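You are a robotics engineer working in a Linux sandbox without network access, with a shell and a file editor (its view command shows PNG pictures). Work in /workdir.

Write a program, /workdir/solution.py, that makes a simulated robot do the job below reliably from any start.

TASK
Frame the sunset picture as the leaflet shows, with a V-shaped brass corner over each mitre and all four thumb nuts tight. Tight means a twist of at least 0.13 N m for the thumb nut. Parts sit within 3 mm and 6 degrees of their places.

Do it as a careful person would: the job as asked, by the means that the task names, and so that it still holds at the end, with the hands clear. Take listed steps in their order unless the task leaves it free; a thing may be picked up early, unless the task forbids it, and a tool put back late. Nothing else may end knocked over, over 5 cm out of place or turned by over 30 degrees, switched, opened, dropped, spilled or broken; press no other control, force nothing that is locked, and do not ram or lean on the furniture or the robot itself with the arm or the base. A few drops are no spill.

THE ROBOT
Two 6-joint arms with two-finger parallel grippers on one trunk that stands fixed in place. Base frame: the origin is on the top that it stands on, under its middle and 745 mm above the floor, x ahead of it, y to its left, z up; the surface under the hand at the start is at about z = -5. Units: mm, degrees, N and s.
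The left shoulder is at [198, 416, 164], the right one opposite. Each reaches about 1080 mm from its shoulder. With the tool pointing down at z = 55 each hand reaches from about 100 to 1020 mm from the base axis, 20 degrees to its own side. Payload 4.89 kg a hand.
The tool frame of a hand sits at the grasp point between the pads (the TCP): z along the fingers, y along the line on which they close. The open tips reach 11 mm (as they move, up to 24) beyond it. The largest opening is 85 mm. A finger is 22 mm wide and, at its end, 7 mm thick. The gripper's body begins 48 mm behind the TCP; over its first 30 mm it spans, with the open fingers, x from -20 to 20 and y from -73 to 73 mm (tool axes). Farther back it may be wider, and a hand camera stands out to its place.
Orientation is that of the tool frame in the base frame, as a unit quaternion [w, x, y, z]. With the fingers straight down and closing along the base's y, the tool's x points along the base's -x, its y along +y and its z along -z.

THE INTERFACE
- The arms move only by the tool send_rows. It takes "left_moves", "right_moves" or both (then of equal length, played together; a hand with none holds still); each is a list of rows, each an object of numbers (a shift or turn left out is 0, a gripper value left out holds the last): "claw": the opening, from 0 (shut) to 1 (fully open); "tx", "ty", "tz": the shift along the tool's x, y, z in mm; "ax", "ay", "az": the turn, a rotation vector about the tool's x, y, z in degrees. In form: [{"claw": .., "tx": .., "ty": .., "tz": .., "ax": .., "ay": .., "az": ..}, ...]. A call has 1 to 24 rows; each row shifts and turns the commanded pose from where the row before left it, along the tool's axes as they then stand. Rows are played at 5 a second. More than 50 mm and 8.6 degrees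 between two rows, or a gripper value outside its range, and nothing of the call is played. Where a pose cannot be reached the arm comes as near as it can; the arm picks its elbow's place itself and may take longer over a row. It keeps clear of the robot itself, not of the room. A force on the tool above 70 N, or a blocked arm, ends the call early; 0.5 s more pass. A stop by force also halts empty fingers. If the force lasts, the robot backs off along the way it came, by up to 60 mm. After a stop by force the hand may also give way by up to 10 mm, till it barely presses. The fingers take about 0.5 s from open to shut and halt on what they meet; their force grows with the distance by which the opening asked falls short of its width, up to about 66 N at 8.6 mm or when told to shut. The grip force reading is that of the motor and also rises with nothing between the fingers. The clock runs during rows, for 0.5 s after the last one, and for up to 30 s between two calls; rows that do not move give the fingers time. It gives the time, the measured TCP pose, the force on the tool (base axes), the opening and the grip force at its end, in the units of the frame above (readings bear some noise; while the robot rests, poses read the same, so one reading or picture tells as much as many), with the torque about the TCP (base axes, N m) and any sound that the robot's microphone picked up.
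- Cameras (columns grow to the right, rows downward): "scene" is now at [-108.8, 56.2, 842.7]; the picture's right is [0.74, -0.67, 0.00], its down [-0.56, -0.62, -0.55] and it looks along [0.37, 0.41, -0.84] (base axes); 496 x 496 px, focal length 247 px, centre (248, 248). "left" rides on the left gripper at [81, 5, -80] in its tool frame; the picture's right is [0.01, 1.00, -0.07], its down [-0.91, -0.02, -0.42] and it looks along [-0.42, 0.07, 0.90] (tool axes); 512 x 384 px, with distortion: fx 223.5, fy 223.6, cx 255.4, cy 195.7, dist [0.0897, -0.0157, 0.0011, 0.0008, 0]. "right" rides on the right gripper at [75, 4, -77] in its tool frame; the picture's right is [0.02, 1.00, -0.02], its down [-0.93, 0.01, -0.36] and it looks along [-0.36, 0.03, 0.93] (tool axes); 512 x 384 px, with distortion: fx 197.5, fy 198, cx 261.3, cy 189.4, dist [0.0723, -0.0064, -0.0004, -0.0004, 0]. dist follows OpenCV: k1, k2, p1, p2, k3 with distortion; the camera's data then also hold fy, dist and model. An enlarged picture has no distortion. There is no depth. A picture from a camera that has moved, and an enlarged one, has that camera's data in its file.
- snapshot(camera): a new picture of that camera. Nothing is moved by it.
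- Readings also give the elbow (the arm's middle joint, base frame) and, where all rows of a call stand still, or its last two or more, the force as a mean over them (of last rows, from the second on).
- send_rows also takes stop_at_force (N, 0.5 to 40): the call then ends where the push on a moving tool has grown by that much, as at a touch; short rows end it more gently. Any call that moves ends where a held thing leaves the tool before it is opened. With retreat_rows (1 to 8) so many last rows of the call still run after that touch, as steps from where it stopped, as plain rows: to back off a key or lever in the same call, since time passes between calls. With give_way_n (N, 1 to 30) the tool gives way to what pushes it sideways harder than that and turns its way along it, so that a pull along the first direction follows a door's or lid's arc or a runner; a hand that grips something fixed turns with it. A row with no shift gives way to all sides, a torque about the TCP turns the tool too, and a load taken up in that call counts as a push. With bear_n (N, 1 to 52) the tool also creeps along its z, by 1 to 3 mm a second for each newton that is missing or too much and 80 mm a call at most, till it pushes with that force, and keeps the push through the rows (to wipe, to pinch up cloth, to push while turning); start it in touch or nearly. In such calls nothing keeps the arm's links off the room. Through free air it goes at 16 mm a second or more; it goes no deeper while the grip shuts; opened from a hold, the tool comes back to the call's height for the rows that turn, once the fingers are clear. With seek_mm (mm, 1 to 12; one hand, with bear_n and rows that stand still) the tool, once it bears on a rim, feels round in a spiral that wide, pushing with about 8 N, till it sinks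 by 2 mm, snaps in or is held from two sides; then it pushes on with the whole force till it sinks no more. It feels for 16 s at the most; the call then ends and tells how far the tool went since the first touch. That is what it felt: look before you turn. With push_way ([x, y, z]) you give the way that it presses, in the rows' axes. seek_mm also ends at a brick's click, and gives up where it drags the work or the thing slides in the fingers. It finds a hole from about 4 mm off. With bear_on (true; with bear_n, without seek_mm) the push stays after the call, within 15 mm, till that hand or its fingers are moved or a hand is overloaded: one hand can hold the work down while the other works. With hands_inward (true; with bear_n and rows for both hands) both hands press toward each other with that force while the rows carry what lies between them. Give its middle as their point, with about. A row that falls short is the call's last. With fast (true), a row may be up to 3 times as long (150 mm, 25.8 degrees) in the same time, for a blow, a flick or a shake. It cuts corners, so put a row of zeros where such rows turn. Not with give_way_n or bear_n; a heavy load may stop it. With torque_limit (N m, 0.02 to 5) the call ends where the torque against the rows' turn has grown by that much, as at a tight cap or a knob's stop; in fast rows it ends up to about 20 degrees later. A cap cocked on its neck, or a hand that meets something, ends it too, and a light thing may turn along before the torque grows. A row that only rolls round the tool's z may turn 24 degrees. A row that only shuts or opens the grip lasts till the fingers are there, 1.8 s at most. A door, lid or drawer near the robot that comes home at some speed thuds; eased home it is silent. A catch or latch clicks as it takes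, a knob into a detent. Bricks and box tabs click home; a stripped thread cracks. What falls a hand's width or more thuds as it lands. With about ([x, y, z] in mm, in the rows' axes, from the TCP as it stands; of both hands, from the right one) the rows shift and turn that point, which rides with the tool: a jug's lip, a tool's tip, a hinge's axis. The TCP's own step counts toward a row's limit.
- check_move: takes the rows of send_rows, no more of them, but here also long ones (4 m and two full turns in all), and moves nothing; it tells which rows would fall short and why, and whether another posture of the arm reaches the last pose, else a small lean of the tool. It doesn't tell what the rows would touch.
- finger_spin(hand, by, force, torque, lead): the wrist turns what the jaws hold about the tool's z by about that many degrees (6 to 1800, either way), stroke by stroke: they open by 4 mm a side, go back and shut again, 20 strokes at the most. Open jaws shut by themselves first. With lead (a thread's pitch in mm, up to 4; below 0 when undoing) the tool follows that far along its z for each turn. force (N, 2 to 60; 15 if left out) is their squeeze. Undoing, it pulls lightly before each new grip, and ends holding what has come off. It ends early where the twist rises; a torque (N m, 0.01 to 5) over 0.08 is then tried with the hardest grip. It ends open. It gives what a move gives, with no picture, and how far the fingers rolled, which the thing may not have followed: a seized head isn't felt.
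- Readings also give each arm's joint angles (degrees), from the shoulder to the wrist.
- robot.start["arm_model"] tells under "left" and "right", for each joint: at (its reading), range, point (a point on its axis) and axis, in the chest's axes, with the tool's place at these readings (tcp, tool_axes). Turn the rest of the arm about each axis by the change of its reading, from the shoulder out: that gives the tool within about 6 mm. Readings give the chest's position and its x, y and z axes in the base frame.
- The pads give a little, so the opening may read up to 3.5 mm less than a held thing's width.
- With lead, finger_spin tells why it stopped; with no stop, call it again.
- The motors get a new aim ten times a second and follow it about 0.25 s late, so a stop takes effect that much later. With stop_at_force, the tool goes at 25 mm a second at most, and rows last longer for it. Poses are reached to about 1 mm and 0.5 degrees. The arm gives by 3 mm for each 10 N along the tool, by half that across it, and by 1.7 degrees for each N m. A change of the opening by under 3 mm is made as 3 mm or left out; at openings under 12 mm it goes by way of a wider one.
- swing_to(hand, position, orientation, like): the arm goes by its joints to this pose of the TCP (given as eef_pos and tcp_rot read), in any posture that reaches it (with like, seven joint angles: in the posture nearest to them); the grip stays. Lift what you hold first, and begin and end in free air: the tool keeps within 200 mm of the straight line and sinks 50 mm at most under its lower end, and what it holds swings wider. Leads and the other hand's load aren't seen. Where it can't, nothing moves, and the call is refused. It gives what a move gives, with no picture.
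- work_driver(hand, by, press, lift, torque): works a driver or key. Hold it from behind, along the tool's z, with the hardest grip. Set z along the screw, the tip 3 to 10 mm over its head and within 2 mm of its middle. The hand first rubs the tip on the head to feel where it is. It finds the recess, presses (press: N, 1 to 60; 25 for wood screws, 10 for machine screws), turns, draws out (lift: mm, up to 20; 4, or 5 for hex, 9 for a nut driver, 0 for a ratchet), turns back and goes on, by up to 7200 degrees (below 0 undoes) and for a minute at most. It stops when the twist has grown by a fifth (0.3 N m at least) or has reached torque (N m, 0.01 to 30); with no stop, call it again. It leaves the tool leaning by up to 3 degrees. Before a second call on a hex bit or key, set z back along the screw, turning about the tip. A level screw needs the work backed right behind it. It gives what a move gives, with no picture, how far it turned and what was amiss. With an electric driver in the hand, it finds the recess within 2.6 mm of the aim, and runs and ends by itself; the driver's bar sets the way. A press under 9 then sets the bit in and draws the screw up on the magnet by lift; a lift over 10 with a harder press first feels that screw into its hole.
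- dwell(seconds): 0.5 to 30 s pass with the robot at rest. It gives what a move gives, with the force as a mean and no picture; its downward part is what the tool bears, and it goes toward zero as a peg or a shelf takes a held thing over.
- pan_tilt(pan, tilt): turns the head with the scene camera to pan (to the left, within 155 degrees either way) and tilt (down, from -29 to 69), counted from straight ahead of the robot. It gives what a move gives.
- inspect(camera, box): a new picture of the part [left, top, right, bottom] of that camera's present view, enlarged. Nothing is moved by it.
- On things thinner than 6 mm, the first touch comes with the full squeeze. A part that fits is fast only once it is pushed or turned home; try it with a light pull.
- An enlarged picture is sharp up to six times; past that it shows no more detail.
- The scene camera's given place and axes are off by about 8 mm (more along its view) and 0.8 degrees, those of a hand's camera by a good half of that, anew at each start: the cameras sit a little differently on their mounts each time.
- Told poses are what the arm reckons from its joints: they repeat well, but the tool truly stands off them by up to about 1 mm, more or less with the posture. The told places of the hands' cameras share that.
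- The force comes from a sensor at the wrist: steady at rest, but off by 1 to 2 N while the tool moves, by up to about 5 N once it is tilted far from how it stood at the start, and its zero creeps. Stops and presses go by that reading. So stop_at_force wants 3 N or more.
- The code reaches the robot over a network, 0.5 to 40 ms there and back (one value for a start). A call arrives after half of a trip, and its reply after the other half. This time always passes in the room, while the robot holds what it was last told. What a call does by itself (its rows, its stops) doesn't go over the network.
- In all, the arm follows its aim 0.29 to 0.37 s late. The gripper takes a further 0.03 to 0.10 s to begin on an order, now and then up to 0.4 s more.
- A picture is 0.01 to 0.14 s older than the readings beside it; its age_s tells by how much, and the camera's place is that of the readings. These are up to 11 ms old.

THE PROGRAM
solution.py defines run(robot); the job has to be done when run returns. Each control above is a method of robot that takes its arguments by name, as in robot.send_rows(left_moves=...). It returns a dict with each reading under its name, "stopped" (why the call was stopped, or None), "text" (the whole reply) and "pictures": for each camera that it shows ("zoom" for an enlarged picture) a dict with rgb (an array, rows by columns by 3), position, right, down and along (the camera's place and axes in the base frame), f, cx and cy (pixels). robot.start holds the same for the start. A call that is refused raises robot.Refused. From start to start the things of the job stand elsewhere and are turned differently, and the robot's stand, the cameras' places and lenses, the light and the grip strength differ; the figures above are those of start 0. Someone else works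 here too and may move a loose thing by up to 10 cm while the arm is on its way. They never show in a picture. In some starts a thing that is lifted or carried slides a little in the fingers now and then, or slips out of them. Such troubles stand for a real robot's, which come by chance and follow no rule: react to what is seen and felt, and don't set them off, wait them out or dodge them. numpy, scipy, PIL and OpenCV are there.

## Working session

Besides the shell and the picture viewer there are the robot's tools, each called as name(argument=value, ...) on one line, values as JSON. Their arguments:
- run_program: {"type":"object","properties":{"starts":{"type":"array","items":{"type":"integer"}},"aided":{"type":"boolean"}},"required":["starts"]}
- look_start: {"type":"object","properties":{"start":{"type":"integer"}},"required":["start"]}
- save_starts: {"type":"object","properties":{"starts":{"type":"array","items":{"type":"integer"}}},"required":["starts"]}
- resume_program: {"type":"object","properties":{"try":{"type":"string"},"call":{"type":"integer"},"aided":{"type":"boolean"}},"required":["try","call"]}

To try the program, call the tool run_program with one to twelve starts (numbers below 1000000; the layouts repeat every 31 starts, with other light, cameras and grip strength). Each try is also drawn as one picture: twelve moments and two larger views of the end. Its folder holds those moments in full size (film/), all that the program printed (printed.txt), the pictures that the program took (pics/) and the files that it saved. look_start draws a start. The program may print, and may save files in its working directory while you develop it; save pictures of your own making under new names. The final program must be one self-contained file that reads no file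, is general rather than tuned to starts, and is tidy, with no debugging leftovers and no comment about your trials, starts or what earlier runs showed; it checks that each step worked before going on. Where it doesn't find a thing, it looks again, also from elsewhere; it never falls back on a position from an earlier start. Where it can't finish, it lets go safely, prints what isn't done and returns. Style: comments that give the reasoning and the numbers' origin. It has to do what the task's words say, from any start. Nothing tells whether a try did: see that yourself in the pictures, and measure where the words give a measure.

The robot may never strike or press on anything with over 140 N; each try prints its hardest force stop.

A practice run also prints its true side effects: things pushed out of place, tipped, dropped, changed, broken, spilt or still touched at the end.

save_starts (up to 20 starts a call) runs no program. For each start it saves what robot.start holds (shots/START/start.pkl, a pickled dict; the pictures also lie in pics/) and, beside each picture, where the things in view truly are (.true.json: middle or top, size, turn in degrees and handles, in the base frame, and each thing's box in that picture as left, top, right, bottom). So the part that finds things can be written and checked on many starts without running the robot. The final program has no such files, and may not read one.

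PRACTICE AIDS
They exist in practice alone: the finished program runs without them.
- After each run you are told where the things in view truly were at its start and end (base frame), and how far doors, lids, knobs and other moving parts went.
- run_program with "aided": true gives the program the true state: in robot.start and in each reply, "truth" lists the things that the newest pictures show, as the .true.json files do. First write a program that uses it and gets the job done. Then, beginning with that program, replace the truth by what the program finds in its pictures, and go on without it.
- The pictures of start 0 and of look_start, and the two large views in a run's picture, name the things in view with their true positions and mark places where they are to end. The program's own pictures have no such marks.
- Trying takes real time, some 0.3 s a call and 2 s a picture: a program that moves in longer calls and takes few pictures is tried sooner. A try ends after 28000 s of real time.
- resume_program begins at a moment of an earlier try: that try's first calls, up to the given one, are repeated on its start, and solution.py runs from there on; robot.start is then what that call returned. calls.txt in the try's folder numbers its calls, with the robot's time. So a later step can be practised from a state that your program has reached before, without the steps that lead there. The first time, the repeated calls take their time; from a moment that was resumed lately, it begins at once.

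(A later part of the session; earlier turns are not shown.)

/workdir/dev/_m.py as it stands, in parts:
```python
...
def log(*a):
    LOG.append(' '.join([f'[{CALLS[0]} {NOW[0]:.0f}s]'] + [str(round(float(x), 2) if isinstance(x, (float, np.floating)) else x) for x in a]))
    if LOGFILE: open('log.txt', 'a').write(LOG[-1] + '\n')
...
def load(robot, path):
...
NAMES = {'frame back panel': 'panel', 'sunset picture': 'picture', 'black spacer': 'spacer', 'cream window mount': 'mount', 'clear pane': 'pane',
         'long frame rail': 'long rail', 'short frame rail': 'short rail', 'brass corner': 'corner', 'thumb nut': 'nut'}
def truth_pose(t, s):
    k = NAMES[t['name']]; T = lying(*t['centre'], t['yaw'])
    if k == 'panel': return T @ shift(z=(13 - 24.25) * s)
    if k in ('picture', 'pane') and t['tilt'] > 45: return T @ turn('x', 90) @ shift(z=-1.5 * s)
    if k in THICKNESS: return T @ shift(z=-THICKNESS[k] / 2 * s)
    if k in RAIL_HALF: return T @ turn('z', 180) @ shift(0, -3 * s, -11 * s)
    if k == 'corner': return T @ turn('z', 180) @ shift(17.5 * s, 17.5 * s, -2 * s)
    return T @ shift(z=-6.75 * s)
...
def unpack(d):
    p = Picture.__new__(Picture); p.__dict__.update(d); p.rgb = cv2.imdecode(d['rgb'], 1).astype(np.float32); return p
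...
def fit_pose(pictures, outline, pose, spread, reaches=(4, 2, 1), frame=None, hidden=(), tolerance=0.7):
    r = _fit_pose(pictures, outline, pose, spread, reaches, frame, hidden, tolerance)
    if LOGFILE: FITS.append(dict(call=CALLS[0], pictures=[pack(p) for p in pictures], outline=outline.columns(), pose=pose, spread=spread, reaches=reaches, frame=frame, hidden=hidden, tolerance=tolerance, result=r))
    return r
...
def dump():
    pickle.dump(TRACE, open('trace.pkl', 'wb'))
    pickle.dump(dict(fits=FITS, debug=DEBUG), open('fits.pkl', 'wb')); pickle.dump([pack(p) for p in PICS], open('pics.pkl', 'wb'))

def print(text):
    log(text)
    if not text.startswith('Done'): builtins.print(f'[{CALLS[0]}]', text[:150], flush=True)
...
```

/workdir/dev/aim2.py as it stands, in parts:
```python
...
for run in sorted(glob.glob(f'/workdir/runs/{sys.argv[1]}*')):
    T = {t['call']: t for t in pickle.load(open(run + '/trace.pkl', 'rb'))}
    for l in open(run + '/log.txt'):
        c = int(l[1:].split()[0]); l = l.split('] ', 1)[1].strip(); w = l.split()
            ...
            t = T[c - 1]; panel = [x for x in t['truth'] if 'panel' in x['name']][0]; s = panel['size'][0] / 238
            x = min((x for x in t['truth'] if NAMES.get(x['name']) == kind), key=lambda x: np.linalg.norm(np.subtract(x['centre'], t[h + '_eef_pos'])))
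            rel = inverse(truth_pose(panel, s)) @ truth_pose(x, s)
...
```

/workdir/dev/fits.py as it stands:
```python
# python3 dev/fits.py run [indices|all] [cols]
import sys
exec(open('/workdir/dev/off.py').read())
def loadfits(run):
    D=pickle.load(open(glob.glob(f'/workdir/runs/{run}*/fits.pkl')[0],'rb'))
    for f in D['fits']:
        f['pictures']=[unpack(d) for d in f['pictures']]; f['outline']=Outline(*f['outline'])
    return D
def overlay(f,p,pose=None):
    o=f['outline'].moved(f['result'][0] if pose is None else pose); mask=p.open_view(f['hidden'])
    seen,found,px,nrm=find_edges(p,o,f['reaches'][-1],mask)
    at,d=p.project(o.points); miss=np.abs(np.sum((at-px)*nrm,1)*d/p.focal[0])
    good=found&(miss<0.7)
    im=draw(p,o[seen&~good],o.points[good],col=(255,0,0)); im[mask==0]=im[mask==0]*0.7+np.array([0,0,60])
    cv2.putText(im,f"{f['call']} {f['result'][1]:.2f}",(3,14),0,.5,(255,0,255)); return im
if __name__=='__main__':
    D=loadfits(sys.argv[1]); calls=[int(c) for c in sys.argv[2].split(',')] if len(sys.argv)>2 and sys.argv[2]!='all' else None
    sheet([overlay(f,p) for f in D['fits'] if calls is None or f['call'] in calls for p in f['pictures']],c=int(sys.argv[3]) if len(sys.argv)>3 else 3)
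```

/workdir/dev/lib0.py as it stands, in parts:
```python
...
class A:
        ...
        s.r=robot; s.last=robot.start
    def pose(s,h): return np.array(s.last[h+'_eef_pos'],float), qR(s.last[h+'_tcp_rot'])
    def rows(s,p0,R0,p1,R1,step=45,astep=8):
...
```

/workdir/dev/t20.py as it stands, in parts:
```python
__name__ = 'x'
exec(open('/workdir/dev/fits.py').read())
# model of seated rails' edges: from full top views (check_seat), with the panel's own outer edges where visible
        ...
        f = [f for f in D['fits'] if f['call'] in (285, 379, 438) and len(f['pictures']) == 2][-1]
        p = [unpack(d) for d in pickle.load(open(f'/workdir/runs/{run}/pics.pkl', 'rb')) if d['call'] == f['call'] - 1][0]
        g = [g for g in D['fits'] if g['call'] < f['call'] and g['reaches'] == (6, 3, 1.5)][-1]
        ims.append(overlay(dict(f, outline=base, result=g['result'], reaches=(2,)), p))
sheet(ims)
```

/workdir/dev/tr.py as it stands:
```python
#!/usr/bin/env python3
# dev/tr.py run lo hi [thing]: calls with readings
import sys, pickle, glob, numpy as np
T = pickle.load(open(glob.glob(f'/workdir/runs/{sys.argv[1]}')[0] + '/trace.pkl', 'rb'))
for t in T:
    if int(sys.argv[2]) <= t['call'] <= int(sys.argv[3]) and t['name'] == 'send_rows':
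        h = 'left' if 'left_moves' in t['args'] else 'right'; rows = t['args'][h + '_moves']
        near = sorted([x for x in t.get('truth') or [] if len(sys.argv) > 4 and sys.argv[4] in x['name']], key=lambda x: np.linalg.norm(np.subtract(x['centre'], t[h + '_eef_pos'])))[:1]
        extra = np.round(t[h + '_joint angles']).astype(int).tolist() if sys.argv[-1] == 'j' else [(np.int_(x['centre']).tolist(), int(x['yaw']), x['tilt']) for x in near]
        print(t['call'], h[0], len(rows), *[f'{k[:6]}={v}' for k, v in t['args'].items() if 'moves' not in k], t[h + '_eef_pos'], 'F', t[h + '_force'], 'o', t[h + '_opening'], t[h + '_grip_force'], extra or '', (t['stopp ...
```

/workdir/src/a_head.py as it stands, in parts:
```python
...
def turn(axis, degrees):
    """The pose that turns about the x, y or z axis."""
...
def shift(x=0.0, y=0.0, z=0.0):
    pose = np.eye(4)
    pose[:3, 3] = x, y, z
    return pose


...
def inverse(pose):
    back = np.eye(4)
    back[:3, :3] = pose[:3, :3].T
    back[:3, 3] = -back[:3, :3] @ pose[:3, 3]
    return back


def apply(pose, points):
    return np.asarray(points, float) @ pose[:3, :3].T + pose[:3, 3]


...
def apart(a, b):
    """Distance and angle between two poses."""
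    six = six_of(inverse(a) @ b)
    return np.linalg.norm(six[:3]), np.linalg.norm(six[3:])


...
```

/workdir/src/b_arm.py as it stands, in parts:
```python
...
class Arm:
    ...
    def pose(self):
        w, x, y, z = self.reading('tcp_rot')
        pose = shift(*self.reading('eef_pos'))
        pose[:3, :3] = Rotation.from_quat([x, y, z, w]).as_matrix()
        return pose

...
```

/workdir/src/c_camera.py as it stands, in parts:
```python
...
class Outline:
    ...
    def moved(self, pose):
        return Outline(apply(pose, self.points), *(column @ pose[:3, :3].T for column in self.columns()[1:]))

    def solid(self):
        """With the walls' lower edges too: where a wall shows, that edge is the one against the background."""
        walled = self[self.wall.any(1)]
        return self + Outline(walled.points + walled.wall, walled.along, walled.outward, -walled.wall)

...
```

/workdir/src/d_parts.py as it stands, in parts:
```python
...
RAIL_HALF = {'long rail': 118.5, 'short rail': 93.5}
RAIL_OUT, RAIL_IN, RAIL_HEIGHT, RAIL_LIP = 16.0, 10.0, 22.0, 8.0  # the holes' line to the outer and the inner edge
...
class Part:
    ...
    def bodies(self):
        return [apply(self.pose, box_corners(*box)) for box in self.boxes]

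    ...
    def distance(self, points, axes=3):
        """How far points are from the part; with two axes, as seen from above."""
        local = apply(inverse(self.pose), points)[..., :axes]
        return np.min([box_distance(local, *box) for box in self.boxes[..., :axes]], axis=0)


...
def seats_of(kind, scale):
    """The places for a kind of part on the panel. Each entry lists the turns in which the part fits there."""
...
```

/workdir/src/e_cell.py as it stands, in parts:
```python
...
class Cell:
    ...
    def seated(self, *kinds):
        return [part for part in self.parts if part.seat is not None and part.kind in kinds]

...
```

```bash
cd /workdir && python3 dev/pp.py 031_start94 l | tr ',' '\n' | awk '$1>=370 && $1<=440' | tr '\n' ' '; python3 dev/pp.py 031_start94 372-392 432-440 -c 3 -s 0.9
```

```text
 374  375  378  379  390  393  394  397  398  405  406  409  410  417  420  421  424  425  433  434  437  438 
```

View /workdir/dev/m.png

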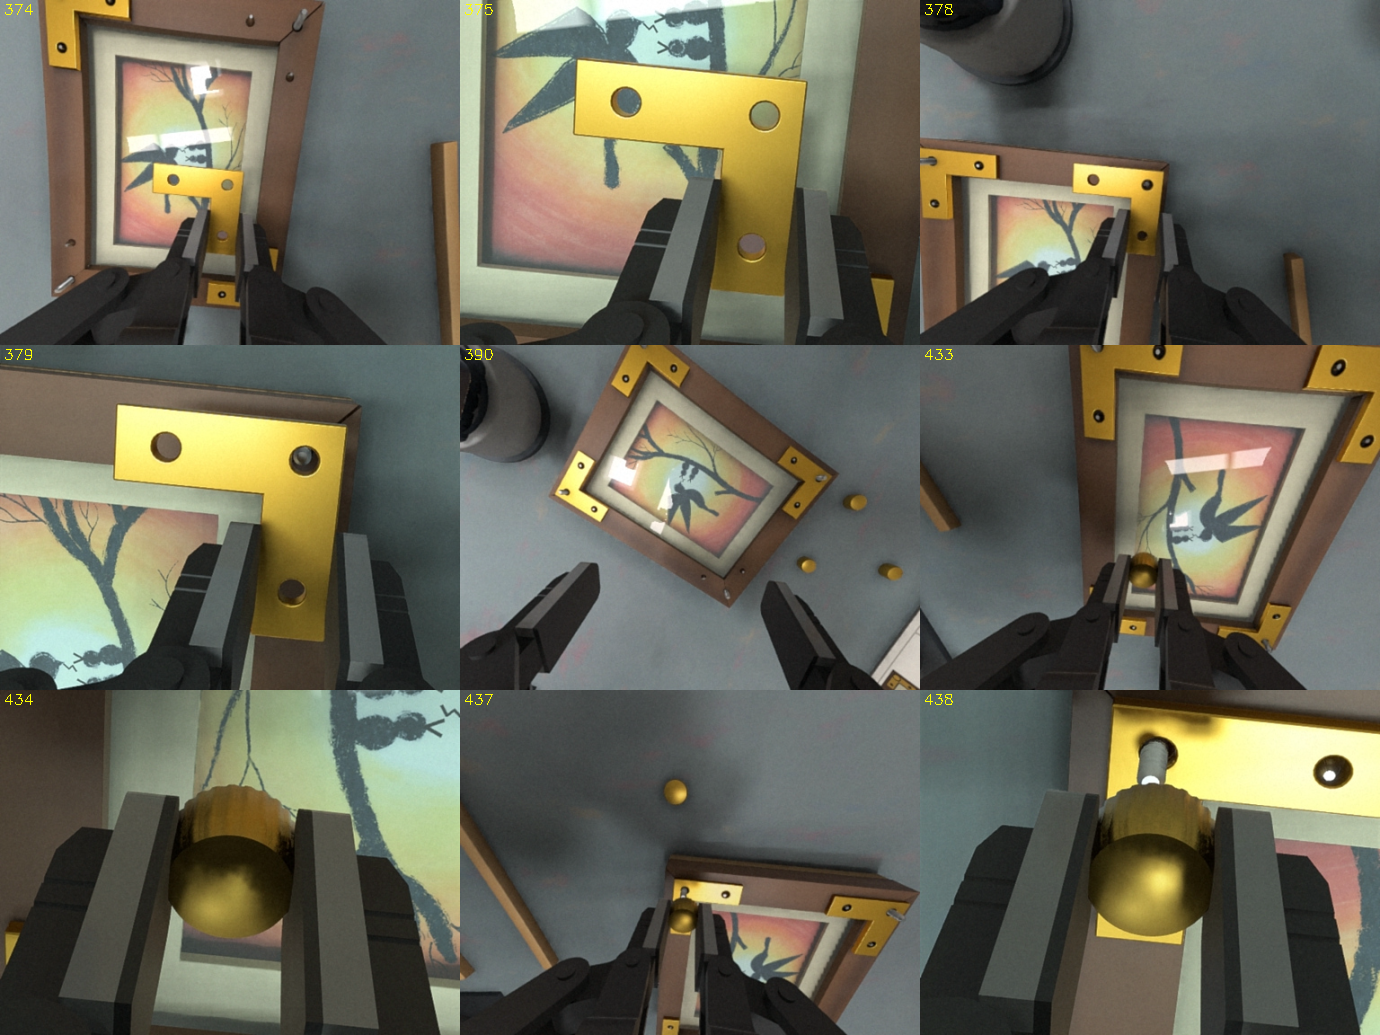

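```bash
cd /workdir && cat > dev/aimdata.py <<'EOF'
# collects the aiming cases of runs into dev/aim.pkl
__name__ = 'x'
exec(open('/workdir/dev/fits.py').read())
def pose_of(t, h):
    w, x, y, z = t[h + '_tcp_rot']; T = shift(*t[h + '_eef_pos']); T[:3, :3] = Rotation.from_quat([x, y, z, w]).as_matrix(); return T
cases = []
for run in sorted(glob.glob('/workdir/runs/031*')):
    T = {t['call']: t for t in pickle.load(open(run + '/trace.pkl', 'rb'))}
    pics = {p['call']: p for p in pickle.load(open(run + '/pics.pkl', 'rb'))}
    fits = pickle.load(open(run + '/fits.pkl', 'rb'))['fits']
    for l in open(run + '/log.txt'):
        c = int(l[1:].split()[0]); w = l.split('] ', 1)[1].split()
        if w[0] == 'STEP': step = int(w[1])
        if w[0] == 'plan': kind = ' '.join(w[1:w.index('lean') - 1]); h = w[w.index('lean') - 1]
        if w[0] == 'panel': pc = c
        if w[:2] == ['in', 'hand']:
            zoom = kind in ('corner', 'nut')
            t = T[c - zoom]; panel = [x for x in t['truth'] if 'panel' in x['name']][0]; s = panel['size'][0] / 238
            x = min((x for x in t['truth'] if NAMES.get(x['name']) == kind), key=lambda x: np.linalg.norm(np.subtract(x['centre'], t[h + '_eef_pos'])))
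            rel = inverse(truth_pose(panel, s)) @ truth_pose(x, s)
            seat = min((q for turns in seats_of(kind, s) for q in turns), key=lambda q: sum(apart(q, rel)))
            pf = [f for f in fits if f['call'] == pc][0]; hf = [f for f in fits if f['call'] == c][0]
            top = [f for f in fits if f['call'] < pc and f['reaches'] == (6, 3, 1.5)]
            calls = [pc - 1, pc, c - 1, c] if zoom else [pc, c]
            cases.append(dict(run=run, call=c, step=step, kind=kind, hand=h, true=(rel - seat)[:2, 3], seat=seat, s=s, rel=rel, pics=[pics[k] for k in calls], tools=[pose_of(T[k], h) if h + '_tcp_rot' in T[k] else None for k in calls],
                              tool=[pose_of(T[k - 1 - zoom], h) for k in (pc, c)], prior=pf['pose'], old=pf['result'][0], inhand=hf['result'][0], nominal=hf['pose'], top=top[-1] if top else None, panel=truth_pose(panel, s)))
pickle.dump(cases, open('/workdir/dev/aim.pkl', 'wb')); print(len(cases)); print(panel, x)
EOF
python3 dev/aimdata.py
cat > dev/t21.py <<'EOF'
__name__ = 'x'
exec(open('/workdir/dev/fits.py').read())
cases = pickle.load(open('/workdir/dev/aim.pkl', 'rb'))
def rich(cell):
    outline = cell.panel.outline
    for rail in cell.seated(*RAIL_HALF):
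        outline = outline[apply(inverse(rail.seat), outline.points)[:, 1] < -RAIL_IN * cell.scale - 8]
    for rail in cell.seated(*RAIL_HALF):
        e = rail.outline; e = e[(np.abs(e.outward[:, 1]) > 0.99) | (e.wall[:, 2] == 0)].solid(); e = e[(e.outward[:, 1] < 0) | (e.wall[:, 2] <= 0)]
        outline += e.moved(rail.seat @ shift(y=0.35))
    for part in cell.seated('corner') + cell.seated('nut'):
        outline = outline[Part(part.kind, part.seat, part.scale).distance(outline.points, axes=2) > 3]
        if part.kind == 'corner': outline += part.outline.moved(part.seat)
    return outline
rows = []
for c in cases:
    if c['kind'] not in ('corner', 'nut'): continue
    cell = load(None, f"{c['run']}/state_{c['step']}.pkl"); s = cell.scale
    seat = c['seat'].copy(); seat[:3, 3] *= s / c['s']
    pics = [unpack(d) for d in c['pics']]
    for i, p in enumerate(pics): p.hidden = list(p.hidden) + Part(c['kind'], c['tool'][i // 2] @ c['inhand'], s).bodies()
    def err(panel, inhand=c['inhand']): return (inverse(panel) @ c['tool'][1] @ inhand - seat)[:2, 3] - c['true']
    o = rich(cell); sp = (4, 4, 1e-3, 1e-3, 1e-3, 2)
    top, _ = fit_pose([unpack(d) for d in c['top']['pictures']], o, c['top']['pose'], sp, (6, 3, 1.5))
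    a, sa = fit_pose(pics[:1], o, c['prior'], sp, (4, 2, 1))
    b, sb = fit_pose(pics[::2], o, a, sp, (2, 1))
    d, sd = fit_pose(pics, o, a, sp, (2, 1))
    r = [err(x) for x in (c['old'], top, a, b, d)] + [err(d, c['nominal'])]; rows.append(r)
    print(c['run'][-3:], c['call'], c['kind'][0], c['hand'][0], *[x.round(1) for x in r], round(sa, 2), round(sd, 2))
print(np.sqrt((np.array(rows) ** 2).sum(2).mean(0)), np.median(np.linalg.norm(rows, axis=2), axis=0))
EOF
python3 dev/t21.py
```

```text
Traceback (most recent call last):
  File "/workdir/dev/aimdata.py", line 19, in <module>
    x = min((x for x in t['truth'] if NAMES.get(x['name']) == kind), key=lambda x: np.linalg.norm(np.subtract(x['centre'], t[h + '_eef_pos'])))
  File "/workdir/dev/aimdata.py", line 19, in <lambda>
    x = min((x for x in t['truth'] if NAMES.get(x['name']) == kind), key=lambda x: np.linalg.norm(np.subtract(x['centre'], t[h + '_eef_pos'])))
                                                                                                                           ~^^^^^^^^^^^^^^^^
KeyError: 'left_eef_pos'
Traceback (most recent call last):
  File "/workdir/dev/t21.py", line 3, in <module>
    cases = pickle.load(open('/workdir/dev/aim.pkl', 'rb'))
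                        ~~~~^^^^^^^^^^^^^^^^^^^^^^^^^^^^^^
FileNotFoundError: [Errno 2] No such file or directory: '/workdir/dev/aim.pkl'
```

```bash
cd /workdir && python3 - <<'EOF'
s=open('dev/aimdata.py').read()
s=s.replace("t = T[c - zoom]; panel","t = dict(T[c - zoom - 1], **T[c - zoom]); panel").replace("tools=[pose_of(T[k], h) if h + '_tcp_rot' in T[k] else None for k in calls],","")
open('dev/aimdata.py','w').write(s)
EOF
python3 dev/aimdata.py; python3 dev/t21.py
```

```text
Traceback (most recent call last):
  File "/workdir/dev/aimdata.py", line 18, in <module>
    t = dict(T[c - zoom - 1], **T[c - zoom]); panel = [x for x in t['truth'] if 'panel' in x['name']][0]; s = panel['size'][0] / 238
                                                      ~~~~~~~~~~~~~~~~~~~~~~~~~~~~~~~~~~~~~~~~~~~~~~~^^^
IndexError: list index out of range
Traceback (most recent call last):
  File "/workdir/dev/t21.py", line 3, in <module>
    cases = pickle.load(open('/workdir/dev/aim.pkl', 'rb'))
                        ~~~~^^^^^^^^^^^^^^^^^^^^^^^^^^^^^^
FileNotFoundError: [Errno 2] No such file or directory: '/workdir/dev/aim.pkl'
```

```bash
cd /workdir && python3 - <<'EOF'
s=open('dev/aimdata.py').read()
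s=s.replace("t = dict(T[c - zoom - 1], **T[c - zoom]); panel","t = dict(T[c - zoom - 1], **T[c - zoom])\n            if not any('panel' in x['name'] for x in t['truth']) or not any(NAMES.get(x['name']) == kind for x in t['truth']): continue\n            panel")
open('dev/aimdata.py','w').write(s)
EOF
python3 dev/aimdata.py; python3 dev/t21.py
```

```text
85
{'name': 'frame back panel', 'centre': [295.0, 126.0, 21.0], 'size': [248.0, 196.0, 50.0], 'yaw': -89.0, 'tilt': 0, 'foot_top_z': [-4.0, 46.0]} {'name': 'brass corner', 'centre': [233.0, 40.0, 69.0], 'size': [55.0, 55.0, 4.0], 'yaw': 1.0, 'tilt': 1, 'foot_top_z': [66.0, 72.0]}
100 285 c l [-206.9 -158.5] [-206.9 -156.6] [-207.1 -157.2] [-207.2 -158.1] [-206.8 -158.6] [-206.7 -158.5] 0.64 0.62
100 313 c l [ 211.5 -158.1] [ 212.7 -158.3] [ 213.5 -157.9] [ 213.5 -158. ] [ 213.6 -157.8] [ 213.1 -157.5] 0.62 0.54
107 312 c r [-216.1 -163.6] [-216.5 -164.7] [-215.3 -163.9] [-215.3 -163.9] [-215.5 -163.8] [-215.6 -163.6] 0.89 0.72
107 341 c r [ 216.2 -162. ] [ 217.1 -161.1] [ 216.6 -161.7] [ 216.6 -161.7] [ 216.6 -161.8] [ 216.1 -161.4] 0.85 0.81
107 370 c r [216.  164.1] [216.6 164.6] [216.9 164.4] [217.  163.7] [217.1 163.9] [217.  163.9] 0.82 0.86
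107 397 c r [-215.8  165.5] [-214.9  168.6] [-216.6  167. ] [-216.1  168.4] [-216.1  168.7] [-216.   168.6] 0.65 0.66
107 428 n r [-150.4 -236.8] [-150.2 -237.2] [-150.  -236.9] [-150.  -236.5] [-150.  -236.5] [-149.8 -236.2] 0.89 0.86
107 502 n r [ 215.4 -163.8] [ 215.6 -163.4] [ 215.7 -163.9] [ 215.9 -163.6] [ 215.9 -163.7] [ 216.1 -163.4] 0.88 0.85
107 571 n r [213.4 163.1] [213.4 164.5] [213.6 163.6] [213.9 163.4] [213.8 163.4] [214.4 163.8] 0.8 0.85
107 652 n r [-215.6  162.3] [-216.8  163.4] [-215.2  162.3] [-215.5  162.2] [-215.4  162.3] [-215.1  162. ] 0.73 0.84
109 325 c r [-193.6 -146. ] [-194.5 -145.5] [-193.9 -146.1] [-194.  -146.2] [-194.1 -146.2] [-194.  -146.1] 0.77 0.8
109 352 c r [ 195.4 -146.5] [ 196.2 -147. ] [ 197.2 -146.3] [ 197.2 -146.3] [ 197.3 -146.2] [ 197.  -145.8] 0.87 0.86
109 382 c r [-193.3  146.5] [-194.4  146.9] [-194.4  146.7] [-194.5  146.6] [-194.5  146.6] [-194.9  146.4] 0.78 0.77
t94 323 c l [-196.8 -149.5] [-196.6 -149.8] [-196.9 -149.5] [-196.9 -149.6] [-197.  -149.5] [-197.3 -149.4] 0.85 0.89
t94 351 c l [198.  146.7] [198.  147.3] [198.7 147. ] [198.7 147.2] [198.8 147. ] [197.9 146.9] 0.7 0.72
t94 379 c l [ 198.5 -148.6] [ 203.1 -148.4] [ 202.7 -148. ] [ 203. -148.] [ 203. -148.] [ 203.3 -148.3] 0.68 0.72
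t94 410 c l [-196.   148.3] [-196.2  147.8] [-196.4  148.7] [-196.4  148.6] [-195.8  149.4] [-196.   149.9] 0.75 0.67
t94 438 n l [-199.7 -145.8] [-200.9 -146.3] [-201.4 -146.1] [-201.5 -146. ] [-201.6 -145.9] [-201.6 -145.8] 0.77 0.61
t94 521 n l [ 196.8 -148.9] [ 197.2 -149.9] [ 197.3 -150. ] [ 197.3 -149.8] [ 197.2 -149.8] [ 197.2 -149.4] 0.77 0.77
t94 610 n l [192.9 148.1] [191.9 146.7] [192.2 148. ] [192.4 148. ] [192.4 148. ] [192.6 148.3] 0.79 0.81
t94 710 n l [-198.   148.7] [-198.8  149. ] [-199.2  148.7] [-199.1  148.8] [-199.1  148.8] [-199.  149.] 0.71 0.51
t96 348 c l [-200.8 -149.6] [-201.6 -149.8] [-200.9 -149.5] [-200.5 -150.5] [-200.8 -149.7] [-201.  -149.9] 0.68 0.57
t96 377 c l [ 199.3 -151.4] [ 200.1 -151.4] [ 200.3 -152. ] [ 200.3 -152. ] [ 200.3 -152. ] [ 200.3 -152.2] 0.71 0.78
t96 405 c l [-199.6  156.1] [-199.6  159.6] [-199.5  161. ] [-199.7  160.5] [-199.6  160.6] [-199.5  160.2] 0.7 0.6
t97 282 c l [ 0.2 -0.3] [ 0.  -0.1] [-0.1 -0.4] [-0.  -0.4] [-0.  -0.3] [-0.6 -0.6] 0.86 0.86
t97 312 c l [-0.4 -1.1] [ 0.1 -0.9] [-0.2 -0.9] [-0.2 -0.7] [-0.2 -0.6] [-1.2 -0.5] 0.81 0.87
t97 340 c l [-0.2 -0. ] [ 0.  -0.2] [-0.1 -0.2] [-0.  -0.2] [-0.  -0.2] [-0.1  0.1] 0.92 0.85
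t97 368 c l [-0.8 -0.3] [-0.3  0.6] [-0.9  0.1] [-0.9  0. ] [-0.9 -0. ] [-1.  -0.2] 0.86 0.77
t97 397 n l [0.8 0.1] [0.1 0.7] [0.7 0.2] [0.9 0.1] [0.9 0.1] [ 1.1 -0.4] 0.83 0.77
t97 478 n l [1.6 0.6] [-0.3 -0.3] [0.7 0.1] [1.1 0.2] [1.  0.1] [ 1.2 -0.1] 0.86 0.9
t97 546 n l [-1.1 -0.8] [-1.  -1.4] [-1.  -0.6] [-1.1 -0.5] [-1.1 -0.4] [-1.2  0.1] 0.83 0.89
t97 630 n l [-0.5 -0.6] [-0.4  1.7] [-0.5 -0.3] [-0.5 -0.3] [-0.5 -0.3] [-0.3 -0.5] 0.92 0.88
t98 280 c l [-214.1 -162. ] [-214.  -162.3] [-213.7 -162.1] [-213.6 -162.1] [-213.6 -162.1] [-213.6 -162.2] 0.77 0.85
t98 307 c l [ 213.9 -163.7] [ 214.5 -163.5] [ 214.7 -163.5] [ 215.1 -163.7] [ 215.2 -163.6] [ 215.1 -163.6] 0.7 0.73
t98 334 c l [215.  161.1] [216.  161.9] [216.4 161. ] [216.3 161.1] [216.4 161.1] [216.2 160.9] 0.67 0.7
t98 363 c l [-211.5  163. ] [-208.   163.2] [-206.6  163.1] [-207.1  163.2] [-207.1  163.1] [-206.7  162.9] 0.63 0.78
t98 412 c l [-210.9  161.4] [-207.5  161.4] [-206.5  161.6] [-206.7  161.7] [-206.7  161.7] [-207.   161.6] 0.77 0.83
t98 459 c l [-210.3  162.8] [-206.5  162.7] [-205.7  163. ] [-205.9  163.3] [-205.8  163.3] [-205.4  163. ] 0.75 0.79
[230.04 230.35 230.27 230.34 230.35 230.27] [249.13 251.04 250.69 250.95 250.85 251.15]
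```

```bash
cd /workdir && python3 - <<'EOF'
s=open('dev/t21.py').read()
s=s.replace("    pics = [unpack","    if apart(c['panel'], c['prior'])[1] > 90: seat = turn('z', 180) @ seat; c['true'] = -c['true']\n    pics = [unpack")
open('dev/t21.py','w').write(s)
EOF
python3 dev/t21.py
```

```text
100 285 c l [-2.1  0.1] [-2.1  1.9] [-2.4  1.3] [-2.4  0.4] [-2.  -0.1] [-2.   0.1] 0.64 0.62
100 313 c l [-2.7 -1.4] [-1.5 -1.6] [-0.7 -1.2] [-0.7 -1.3] [-0.6 -1.2] [-1.2 -0.8] 0.62 0.54
107 312 c r [-0.2  1.1] [-0.7 -0. ] [0.6 0.8] [0.5 0.8] [0.3 0.9] [0.2 1.1] 0.89 0.72
107 341 c r [-0.4 -1.9] [ 0.5 -1. ] [ 0.  -1.6] [-0.1 -1.6] [-0.1 -1.6] [-0.6 -1.2] 0.85 0.81
107 370 c r [ 0.1 -0.6] [ 0.8 -0.1] [ 1.1 -0.3] [ 1.1 -1. ] [ 1.3 -0.8] [ 1.1 -0.8] 0.82 0.86
107 397 c r [-0.9 -2.7] [0.  0.4] [-1.7 -1.2] [-1.2  0.2] [-1.2  0.5] [-1.1  0.4] 0.65 0.66
107 428 n r [-65.7  72. ] [-65.5  71.5] [-65.3  71.8] [-65.3  72.2] [-65.3  72.2] [-65.1  72.6] 0.89 0.86
107 502 n r [0.  0.3] [0.3 0.8] [0.4 0.3] [0.6 0.5] [0.6 0.5] [0.7 0.8] 0.88 0.85
107 571 n r [-0.5 -0.1] [-0.4  1.3] [-0.3  0.4] [0.  0.2] [-0.   0.2] [0.5 0.6] 0.8 0.85
107 652 n r [-0.3  0.2] [-1.5  1.2] [0.1 0.2] [-0.2  0. ] [-0.2  0.1] [ 0.1 -0.1] 0.73 0.84
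109 325 c r [0.9 0.1] [-0.1  0.6] [0.5 0. ] [ 0.4 -0. ] [ 0.4 -0. ] [0.4 0. ] 0.77 0.8
109 352 c r [-1.   0.3] [-0.2 -0.2] [0.8 0.4] [0.8 0.5] [0.9 0.6] [0.6 1. ] 0.87 0.86
109 382 c r [ 1.1 -0.4] [-0.  0.] [ 0.  -0.1] [-0.1 -0.3] [-0.1 -0.3] [-0.5 -0.5] 0.78 0.77
t94 323 c l [1.3 0.6] [1.5 0.4] [1.1 0.6] [1.2 0.6] [1.1 0.6] [0.8 0.8] 0.85 0.89
t94 351 c l [-0.6  0.5] [-0.6  1.2] [0.1 0.9] [0.1 1.1] [0.3 0.8] [-0.6  0.8] 0.7 0.72
t94 379 c l [-4.   0.8] [0.5 1. ] [0.1 1.4] [0.5 1.4] [0.5 1.4] [0.7 1.1] 0.68 0.72
t94 410 c l [ 0.9 -1.8] [ 0.7 -2.3] [ 0.5 -1.5] [ 0.5 -1.5] [ 1.1 -0.7] [ 0.9 -0.2] 0.75 0.67
t94 438 n l [ 4.2 -1.8] [ 3.  -2.3] [ 2.5 -2.1] [ 2.4 -2. ] [ 2.4 -1.9] [ 2.3 -1.8] 0.77 0.61
t94 521 n l [-0.7  0. ] [-0.3 -1. ] [-0.2 -1. ] [-0.2 -0.9] [-0.3 -0.9] [-0.3 -0.5] 0.77 0.77
t94 610 n l [ 1.7 -0.2] [ 0.7 -1.6] [ 1.  -0.4] [ 1.1 -0.4] [ 1.2 -0.4] [ 1.4 -0.1] 0.79 0.81
t94 710 n l [ 2.6 -0.8] [ 1.8 -0.4] [ 1.5 -0.7] [ 1.5 -0.6] [ 1.5 -0.6] [ 1.7 -0.4] 0.71 0.51
t96 348 c l [ 1.8 -0.3] [ 1.  -0.5] [ 1.6 -0.1] [ 2.1 -1.1] [ 1.8 -0.3] [ 1.5 -0.5] 0.68 0.57
t96 377 c l [-0.7  0.5] [0.1 0.6] [ 0.3 -0.1] [ 0.3 -0.1] [ 0.3 -0. ] [ 0.3 -0.2] 0.71 0.78
t96 405 c l [-0.2 -4.5] [-0.2 -0.9] [-0.1  0.5] [-0.3 -0.1] [-0.2  0.1] [-0.1 -0.3] 0.7 0.6
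t97 282 c l [ 0.2 -0.3] [ 0.  -0.1] [-0.1 -0.4] [-0.  -0.4] [-0.  -0.3] [-0.6 -0.6] 0.86 0.86
t97 312 c l [-0.4 -1.1] [ 0.1 -0.9] [-0.2 -0.9] [-0.2 -0.7] [-0.2 -0.6] [-1.2 -0.5] 0.81 0.87
t97 340 c l [-0.2 -0. ] [ 0.  -0.2] [-0.1 -0.2] [-0.  -0.2] [-0.  -0.2] [-0.1  0.1] 0.92 0.85
t97 368 c l [-0.8 -0.3] [-0.3  0.6] [-0.9  0.1] [-0.9  0. ] [-0.9 -0. ] [-1.  -0.2] 0.86 0.77
t97 397 n l [0.8 0.1] [0.1 0.7] [0.7 0.2] [0.9 0.1] [0.9 0.1] [ 1.1 -0.4] 0.83 0.77
t97 478 n l [1.6 0.6] [-0.3 -0.3] [0.7 0.1] [1.1 0.2] [1.  0.1] [ 1.2 -0.1] 0.86 0.9
t97 546 n l [-1.1 -0.8] [-1.  -1.4] [-1.  -0.6] [-1.1 -0.5] [-1.1 -0.4] [-1.2  0.1] 0.83 0.89
t97 630 n l [-0.5 -0.6] [-0.4  1.7] [-0.5 -0.3] [-0.5 -0.3] [-0.5 -0.3] [-0.3 -0.5] 0.92 0.88
t98 280 c l [ 0.3 -0.9] [ 0.3 -1.2] [ 0.6 -1. ] [ 0.7 -1. ] [ 0.8 -1. ] [ 0.7 -1.1] 0.77 0.85
t98 307 c l [0.6 0.2] [1.3 0.4] [1.4 0.4] [1.8 0.3] [1.9 0.3] [1.8 0.4] 0.7 0.73
t98 334 c l [-1.3  0.1] [-0.3  0.8] [ 0.  -0.1] [0.  0.1] [0.1 0. ] [-0.1 -0.2] 0.67 0.7
t98 363 c l [-3.6 -0.3] [-0.1 -0. ] [ 1.3 -0.2] [ 0.9 -0.1] [ 0.8 -0.1] [ 1.2 -0.3] 0.63 0.78
t98 412 c l [-2.9  0.2] [0.5 0.2] [1.4 0.4] [1.3 0.4] [1.3 0.4] [0.9 0.4] 0.77 0.83
t98 459 c l [-4.4 -0.4] [-0.5 -0.5] [ 0.2 -0.1] [0.1 0.1] [0.1 0.1] [ 0.5 -0.2] 0.75 0.79
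[15.94 15.79 15.79 15.84 15.84 15.86] [1.24 1.   1.   1.02 1.01 1.12]
```

```bash
cd /workdir && cat >> dev/t21.py <<'EOF'
EOF
python3 - <<'EOF'
s=open('/workdir/dev/t21.py').read()
s=s.replace("    if c['kind'] not in ('corner', 'nut'): continue","    if (c['run'][-2:], c['call']) not in (('94', 438), ('00', 285), ('96', 348)): continue")
s=s.replace("rows = []","rows = []; ims = []")
s=s.replace("    r = [err","    ims += [overlay(dict(outline=o, result=(d, sd), hidden=(), reaches=(1.5,), call=c['call']), pics[k]) for k in (0, 2, 3)]; print(cell.left.camera_error, s, c['s'], cell.panel.pose[2,3], c['panel'][2,3])\n    r = [err")
s+="\nsheet(ims)\n"
open('/workdir/dev/t22.py','w').write(s)
EOF
python3 dev/t22.py; grep -A3 "^\[438 " runs/031_start94/log.txt | cut -c1-100;  grep -A3 "^\[285 " runs/031_start100/log.txt | cut -c1-100; grep -h calibration runs/031*/log.txt | cut -c1-150
```

```text
[ 2.53  0.67  6.69  0.1   0.04 -0.33] 1.0097755586452055 1.0126050420168067 10.975829062613347 10.608193277310924
100 285 c l [-2.1  0.1] [-2.1  1.9] [-2.4  1.3] [-2.4  0.4] [-2.  -0.1] [-2.   0.1] 0.64 0.62
[-1.21  2.59 13.85  0.35  0.14  0.44] 0.9489934858107903 0.9495798319327731 7.068209785664077 7.317226890756302
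t94 438 n l [ 4.2 -1.8] [ 3.  -2.3] [ 2.5 -2.1] [ 2.4 -2. ] [ 2.4 -1.9] [ 2.3 -1.8] 0.77 0.61
[-3.42  0.99 -0.25  0.6  -0.25 -0.2 ] 0.9671723530229082 0.9663865546218487 6.958725337824467 7.128151260504202
t96 348 c l [ 1.8 -0.3] [ 1.  -0.5] [ 1.6 -0.1] [ 2.1 -1.1] [ 1.8 -0.3] [ 1.5 -0.5] 0.68 0.57
[3.11 2.82 2.61 2.68 2.36 2.23] [2.13 2.87 2.69 2.46 2.04 1.96]
[438 695s] in hand [-0.02 -0.16 -0.    0.   -0.   -0.  ] 0.98
[440 698s] short 2.81 [0.4 0.5 1.1]
[441 701s] wiggle 0.4 2.81 [-0.2  0.8  3.2]
[442 705s] wiggle 1.2 2.81 [ 0.9 -1.   3.8]
[285 439s] in hand [ 0.14  0.21  0.02  0.07  0.1  -0.26] 0.97
[287 441s] short 12.7 [ 0.2  0.  -0.8]
[288 445s] wiggle 0.4 0.3 [-1.1  1.4  7.4]
[293 453s] panel [ 0.27 -1.52  0.72 -0.04] 1.0
[52 67s] calibration left 9 [ 2.53  0.67  6.69  0.1   0.04 -0.33 -0.64  4.63  2.2  -0.08  1.01 -0.01] 0.96
[52 81s] calibration left 9 [-4.9  -3.25 -5.01 -0.26  0.28 -0.44 -2.14  1.14  0.57  0.53  1.   -0.02] 0.95
[220 374s] calibration right 9 [ -5.88   3.69 -18.11   0.47  -0.43   1.91  -3.26   6.98   0.45  -2.44   1.     0.06] 0.46
[251 410s] calibration right 9 [ -5.03   4.7  -18.2    0.63  -0.4    0.9   -3.21   7.11   1.03  -1.5    1.     0.08] 0.45
[282 446s] calibration right 9 [ -6.13   3.72 -18.2    0.49  -0.37   1.73  -3.23   7.06   0.47  -2.25   1.     0.06] 0.45
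[52 70s] calibration left 9 [ 0.23 -3.71  5.7   0.34  0.36 -0.3  -3.54 -6.76  1.42  0.23  0.95 -0.01] 0.96
[52 71s] calibration left 9 [-4.17  0.72  5.78 -0.17 -0.13  0.11  3.46 -3.87 -4.74  0.11  1.05 -0.02] 0.95
[290 475s] calibration right 9 [ 0.81 -0.63 -1.64  0.12 -0.47  0.15 -0.26 -0.29 -0.12  0.22  1.05  0.04] 0.93
[52 69s] calibration left 9 [ 5.14 -0.93  0.2   0.08 -0.39  0.35 -0.53  4.44  3.83 -0.33  0.93 -0.03] 0.94
[304 509s] calibration right 9 [-0.92  5.65  5.91  0.04  0.27 -0.01 -0.01 -0.31  0.16 -0.34  0.93  0.07] 0.94
[82 121s] calibration left 9 [-1.21  2.59 13.85  0.35  0.14  0.44  0.5  -1.6  -0.93 -2.18  0.95 -0.  ] 0.96
[52 77s] calibration left 9 [-3.42  0.99 -0.25  0.6  -0.25 -0.2  -4.1  -3.54 -1.04 -0.62  0.97  0.  ] 0.95
[52 68s] calibration left 9 [-2.23 -6.06 -7.26  0.27 -0.3   0.13 -8.51 -5.76  4.66 -0.08  0.95 -0.01] 0.96
[52 77s] calibration left 9 [ 1.09 -2.45  8.48  0.24  0.1   0.03 -2.35  1.96  0.68  0.1   1.04  0.  ] 0.95
[52 77s] calibration left 9 [ 0.26 -4.69  4.26  0.28  0.45 -0.52 -7.99  4.    2.18  1.32  0.93 -0.  ] 0.94
```

View /workdir/dev/m.png

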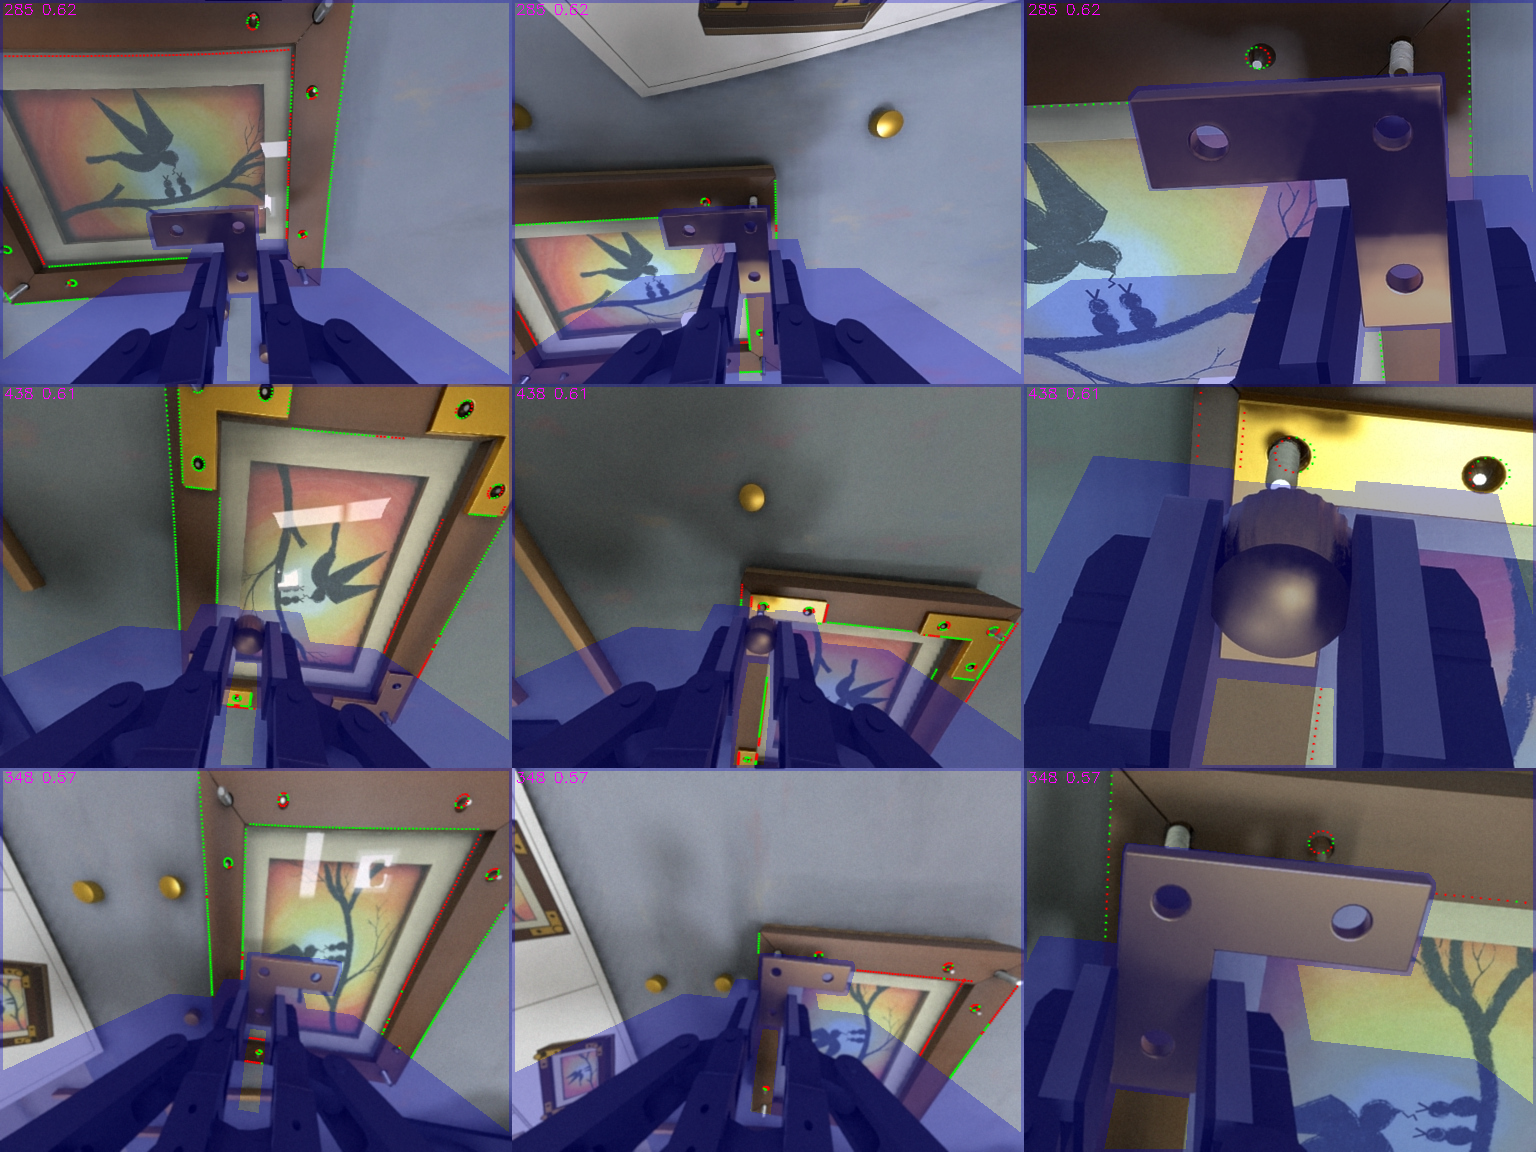

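```bash
cd /workdir
grep -E "STEP|Trouble" runs/031_start102/log.txt | tail -12 | cut -c1-140; python3 dev/pp.py 031_start102 t rail 150 260; python3 - <<'EOF'
import pickle
T=pickle.load(open('/workdir/runs/031_start102/trace.pkl','rb'))
seen={}
for t in T:
    if t['call']>=200 and t.get('truth'):
        for x in t['truth']: seen[(x['name'],round(x['centre'][0]/15),round(x['centre'][1]/15))]=(t['call'],x)
for c,x in seen.values():
    if c>232: print(c,list(x.values()))
EOF
python3 dev/tr.py 031_start102 225 236 rail; sed -n 228,236p runs/031_start102/calls.txt | cut -c1-150
```

```text
[0 0s] STEP 0 finding the kit
[52 70s] STEP 1 the picture
[72 127s] Trouble with the picture: the foot of the picture met something.
[123 254s] STEP 2 finding the pane
[127 261s] STEP 3 the spacer
[154 299s] STEP 4 the window mount
[183 346s] STEP 5 the pane
[206 393s] STEP 6 a long rail
[217 407s] Trouble with a long rail: the left arm: stopped in row 4 (left hand): the held thing left the tool; the commanded pose is now the
[231 427s] Trouble with a long rail: the left arm: stopped in row 5 (left hand): the held thing left the tool; the commanded pose is now the
[255 462s] Trouble with a long rail: the long rail has moved.
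223 [((33, -190, 7), -121, 0), ((280, -185, 4), 174, 49), ((317, -226, 7), -4, 0), ((386, -84, 7), 20, 0)]
237 [((33, -190, 7), -121, 0), ((280, -185, 4), 174, 49), ((317, -226, 7), -4, 0), ((368, -43, 7), 22, 180)]
263 ['frame back panel', [257.0, 62.0, 20.0], [228.0, 180.0, 46.0], -177.0, 0, [-3.0, 43.0]]
263 ['sunset picture', [258.0, 61.0, 11.0], [191.0, 143.0, 3.0], -177.0, 0, [10.0, 12.0]]
263 ['black spacer', [258.0, 61.0, 15.0], [191.0, 143.0, 5.0], 3.0, 0, [12.0, 17.0]]
263 ['cream window mount', [257.0, 61.0, 18.0], [191.0, 143.0, 3.0], 3.0, 0, [17.0, 20.0]]
263 ['clear pane', [258.0, 61.0, 21.0], [191.0, 143.0, 3.0], 3.0, 180, [20.0, 23.0]]
263 ['long frame rail', [280.0, -185.0, 4.0], [227.0, 25.0, 21.0], 174.0, 49, [-13.0, 20.0]]
263 ['short frame rail', [317.0, -226.0, 7.0], [179.0, 25.0, 21.0], -4.0, 0, [-3.0, 18.0]]
263 ['short frame rail', [33.0, -190.0, 7.0], [179.0, 25.0, 21.0], -121.0, 0, [-3.0, 18.0]]
263 ['brass corner', [257.0, -281.0, 10.0], [51.0, 51.0, 4.0], -105.0, 0, [9.0, 12.0]]
263 ['brass corner', [337.0, -294.0, 10.0], [51.0, 51.0, 4.0], -86.0, 0, [9.0, 12.0]]
263 ['brass corner', [417.0, -298.0, 10.0], [51.0, 51.0, 4.0], 91.0, 0, [9.0, 12.0]]
263 ['brass corner', [494.0, -302.0, 10.0], [51.0, 51.0, 4.0], 109.0, 0, [9.0, 12.0]]
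263 ['thumb nut', [404.0, 216.0, 3.0], [18.0, 18.0, 13.0], 35.0, 0, [-3.0, 10.0]]
263 ['thumb nut', [352.0, 185.0, 3.0], [18.0, 18.0, 13.0], -173.0, 0, [-3.0, 10.0]]
254 ['thumb nut', [176.0, 231.0, 3.0], [18.0, 18.0, 13.0], -132.0, 0, [-3.0, 10.0]]
263 ['thumb nut', [486.0, 36.0, 3.0], [18.0, 18.0, 13.0], -165.0, 0, [-3.0, 10.0]]
251 ['corner rest', [378.0, -300.0, 3.0], [53.0, 303.0, 12.0], -96.0, 0, [-3.0, 9.0]]
251 ['framing leaflet', [614.0, 27.0, 132.0], [428.0, 196.0, 270.0], -89.0, 0, [-3.0, 267.0]]
263 ['long frame rail', [368.0, -43.0, 7.0], [227.0, 25.0, 21.0], 22.0, 180, [-3.0, 18.0]]
249 ['mount rest', [336.0, 434.0, 2.0], [115.0, 356.0, 11.0], -84.0, 0, [-3.0, 8.0]]
249 ['light switch rocker', [704.0, 390.0, 450.0], [[705.0, 390.0, 429.0]], 'turns', [0.01, -1.0, 0.0], [706.0, 390.0, 450.0], 7.0, [-7.0, 7.0]]
225 l 1 [386.2, -83.9, 86.2] F [0.6, -0.4, 0.3] o 55.2 0.2 [([386, -84, 7], 20, 0)] 
227 l 2 [386.4, -84.1, 51.7] F [0.4, -0.5, 0.0] o 35.2 0.1 [([386, -84, 7], 20, 0)] 
228 l 4 stop_a=4.0 [386.6, -84.5, 35.6] F [0.1, -0.6, 0.6] o 35.2 0.0 [([386, -84, 7], 20, 0)] 
229 l 1 [386.6, -84.5, 35.6] F [0.5, -0.5, 1.5] o 24.8 87.9 [([387, -84, 7], 20, 0)] 
230 l 5 [386.5, -84.1, 75.8] F [0.9, -0.5, -0.4] o 24.8 87.6 [([386, -84, 47], 20, 0)] 
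231 l 24 [376.1, -67.5, 104.1] F [0.5, -0.5, 0.0] o 0.0 65.2 [([368, -43, 7], 22, 180)] row 5: the held thing left the tool; the comm
232 l 2 [376.1, -67.5, 104.0] F [0.5, -0.8, 0.4] o 0.0 64.3 [([368, -43, 7], 22, 180)] 
233 l 1 [376.1, -67.5, 104.0] F [0.5, -0.7, 0.0] o 10.0 0.1 [([368, -43, 7], 22, 180)] 
234 l 5 [375.8, -67.5, 164.7] F [0.7, -0.7, -0.2] o 10.0 0.1 [([368, -43, 7], 22, 180)] 
235 l 10 [240.8, -186.7, 380.4] F [-0.8, -0.1, -1.2] o 85.2 0.0 [([280, -185, 4], 174, 49)] 
236 l 1 [241.0, -186.6, 380.1] F [-0.5, -0.2, -1.1] o 85.2 0.0 [([280, -185, 4], 174, 49)] 
228 422.8 s send_rows
229 423.8 s send_rows
230 425.5 s send_rows
231 426.9 s send_rows
232 428.0 s send_rows
233 429.1 s send_rows
234 430.7 s send_rows
235 433.4 s send_rows
236 434.3 s send_rows
```

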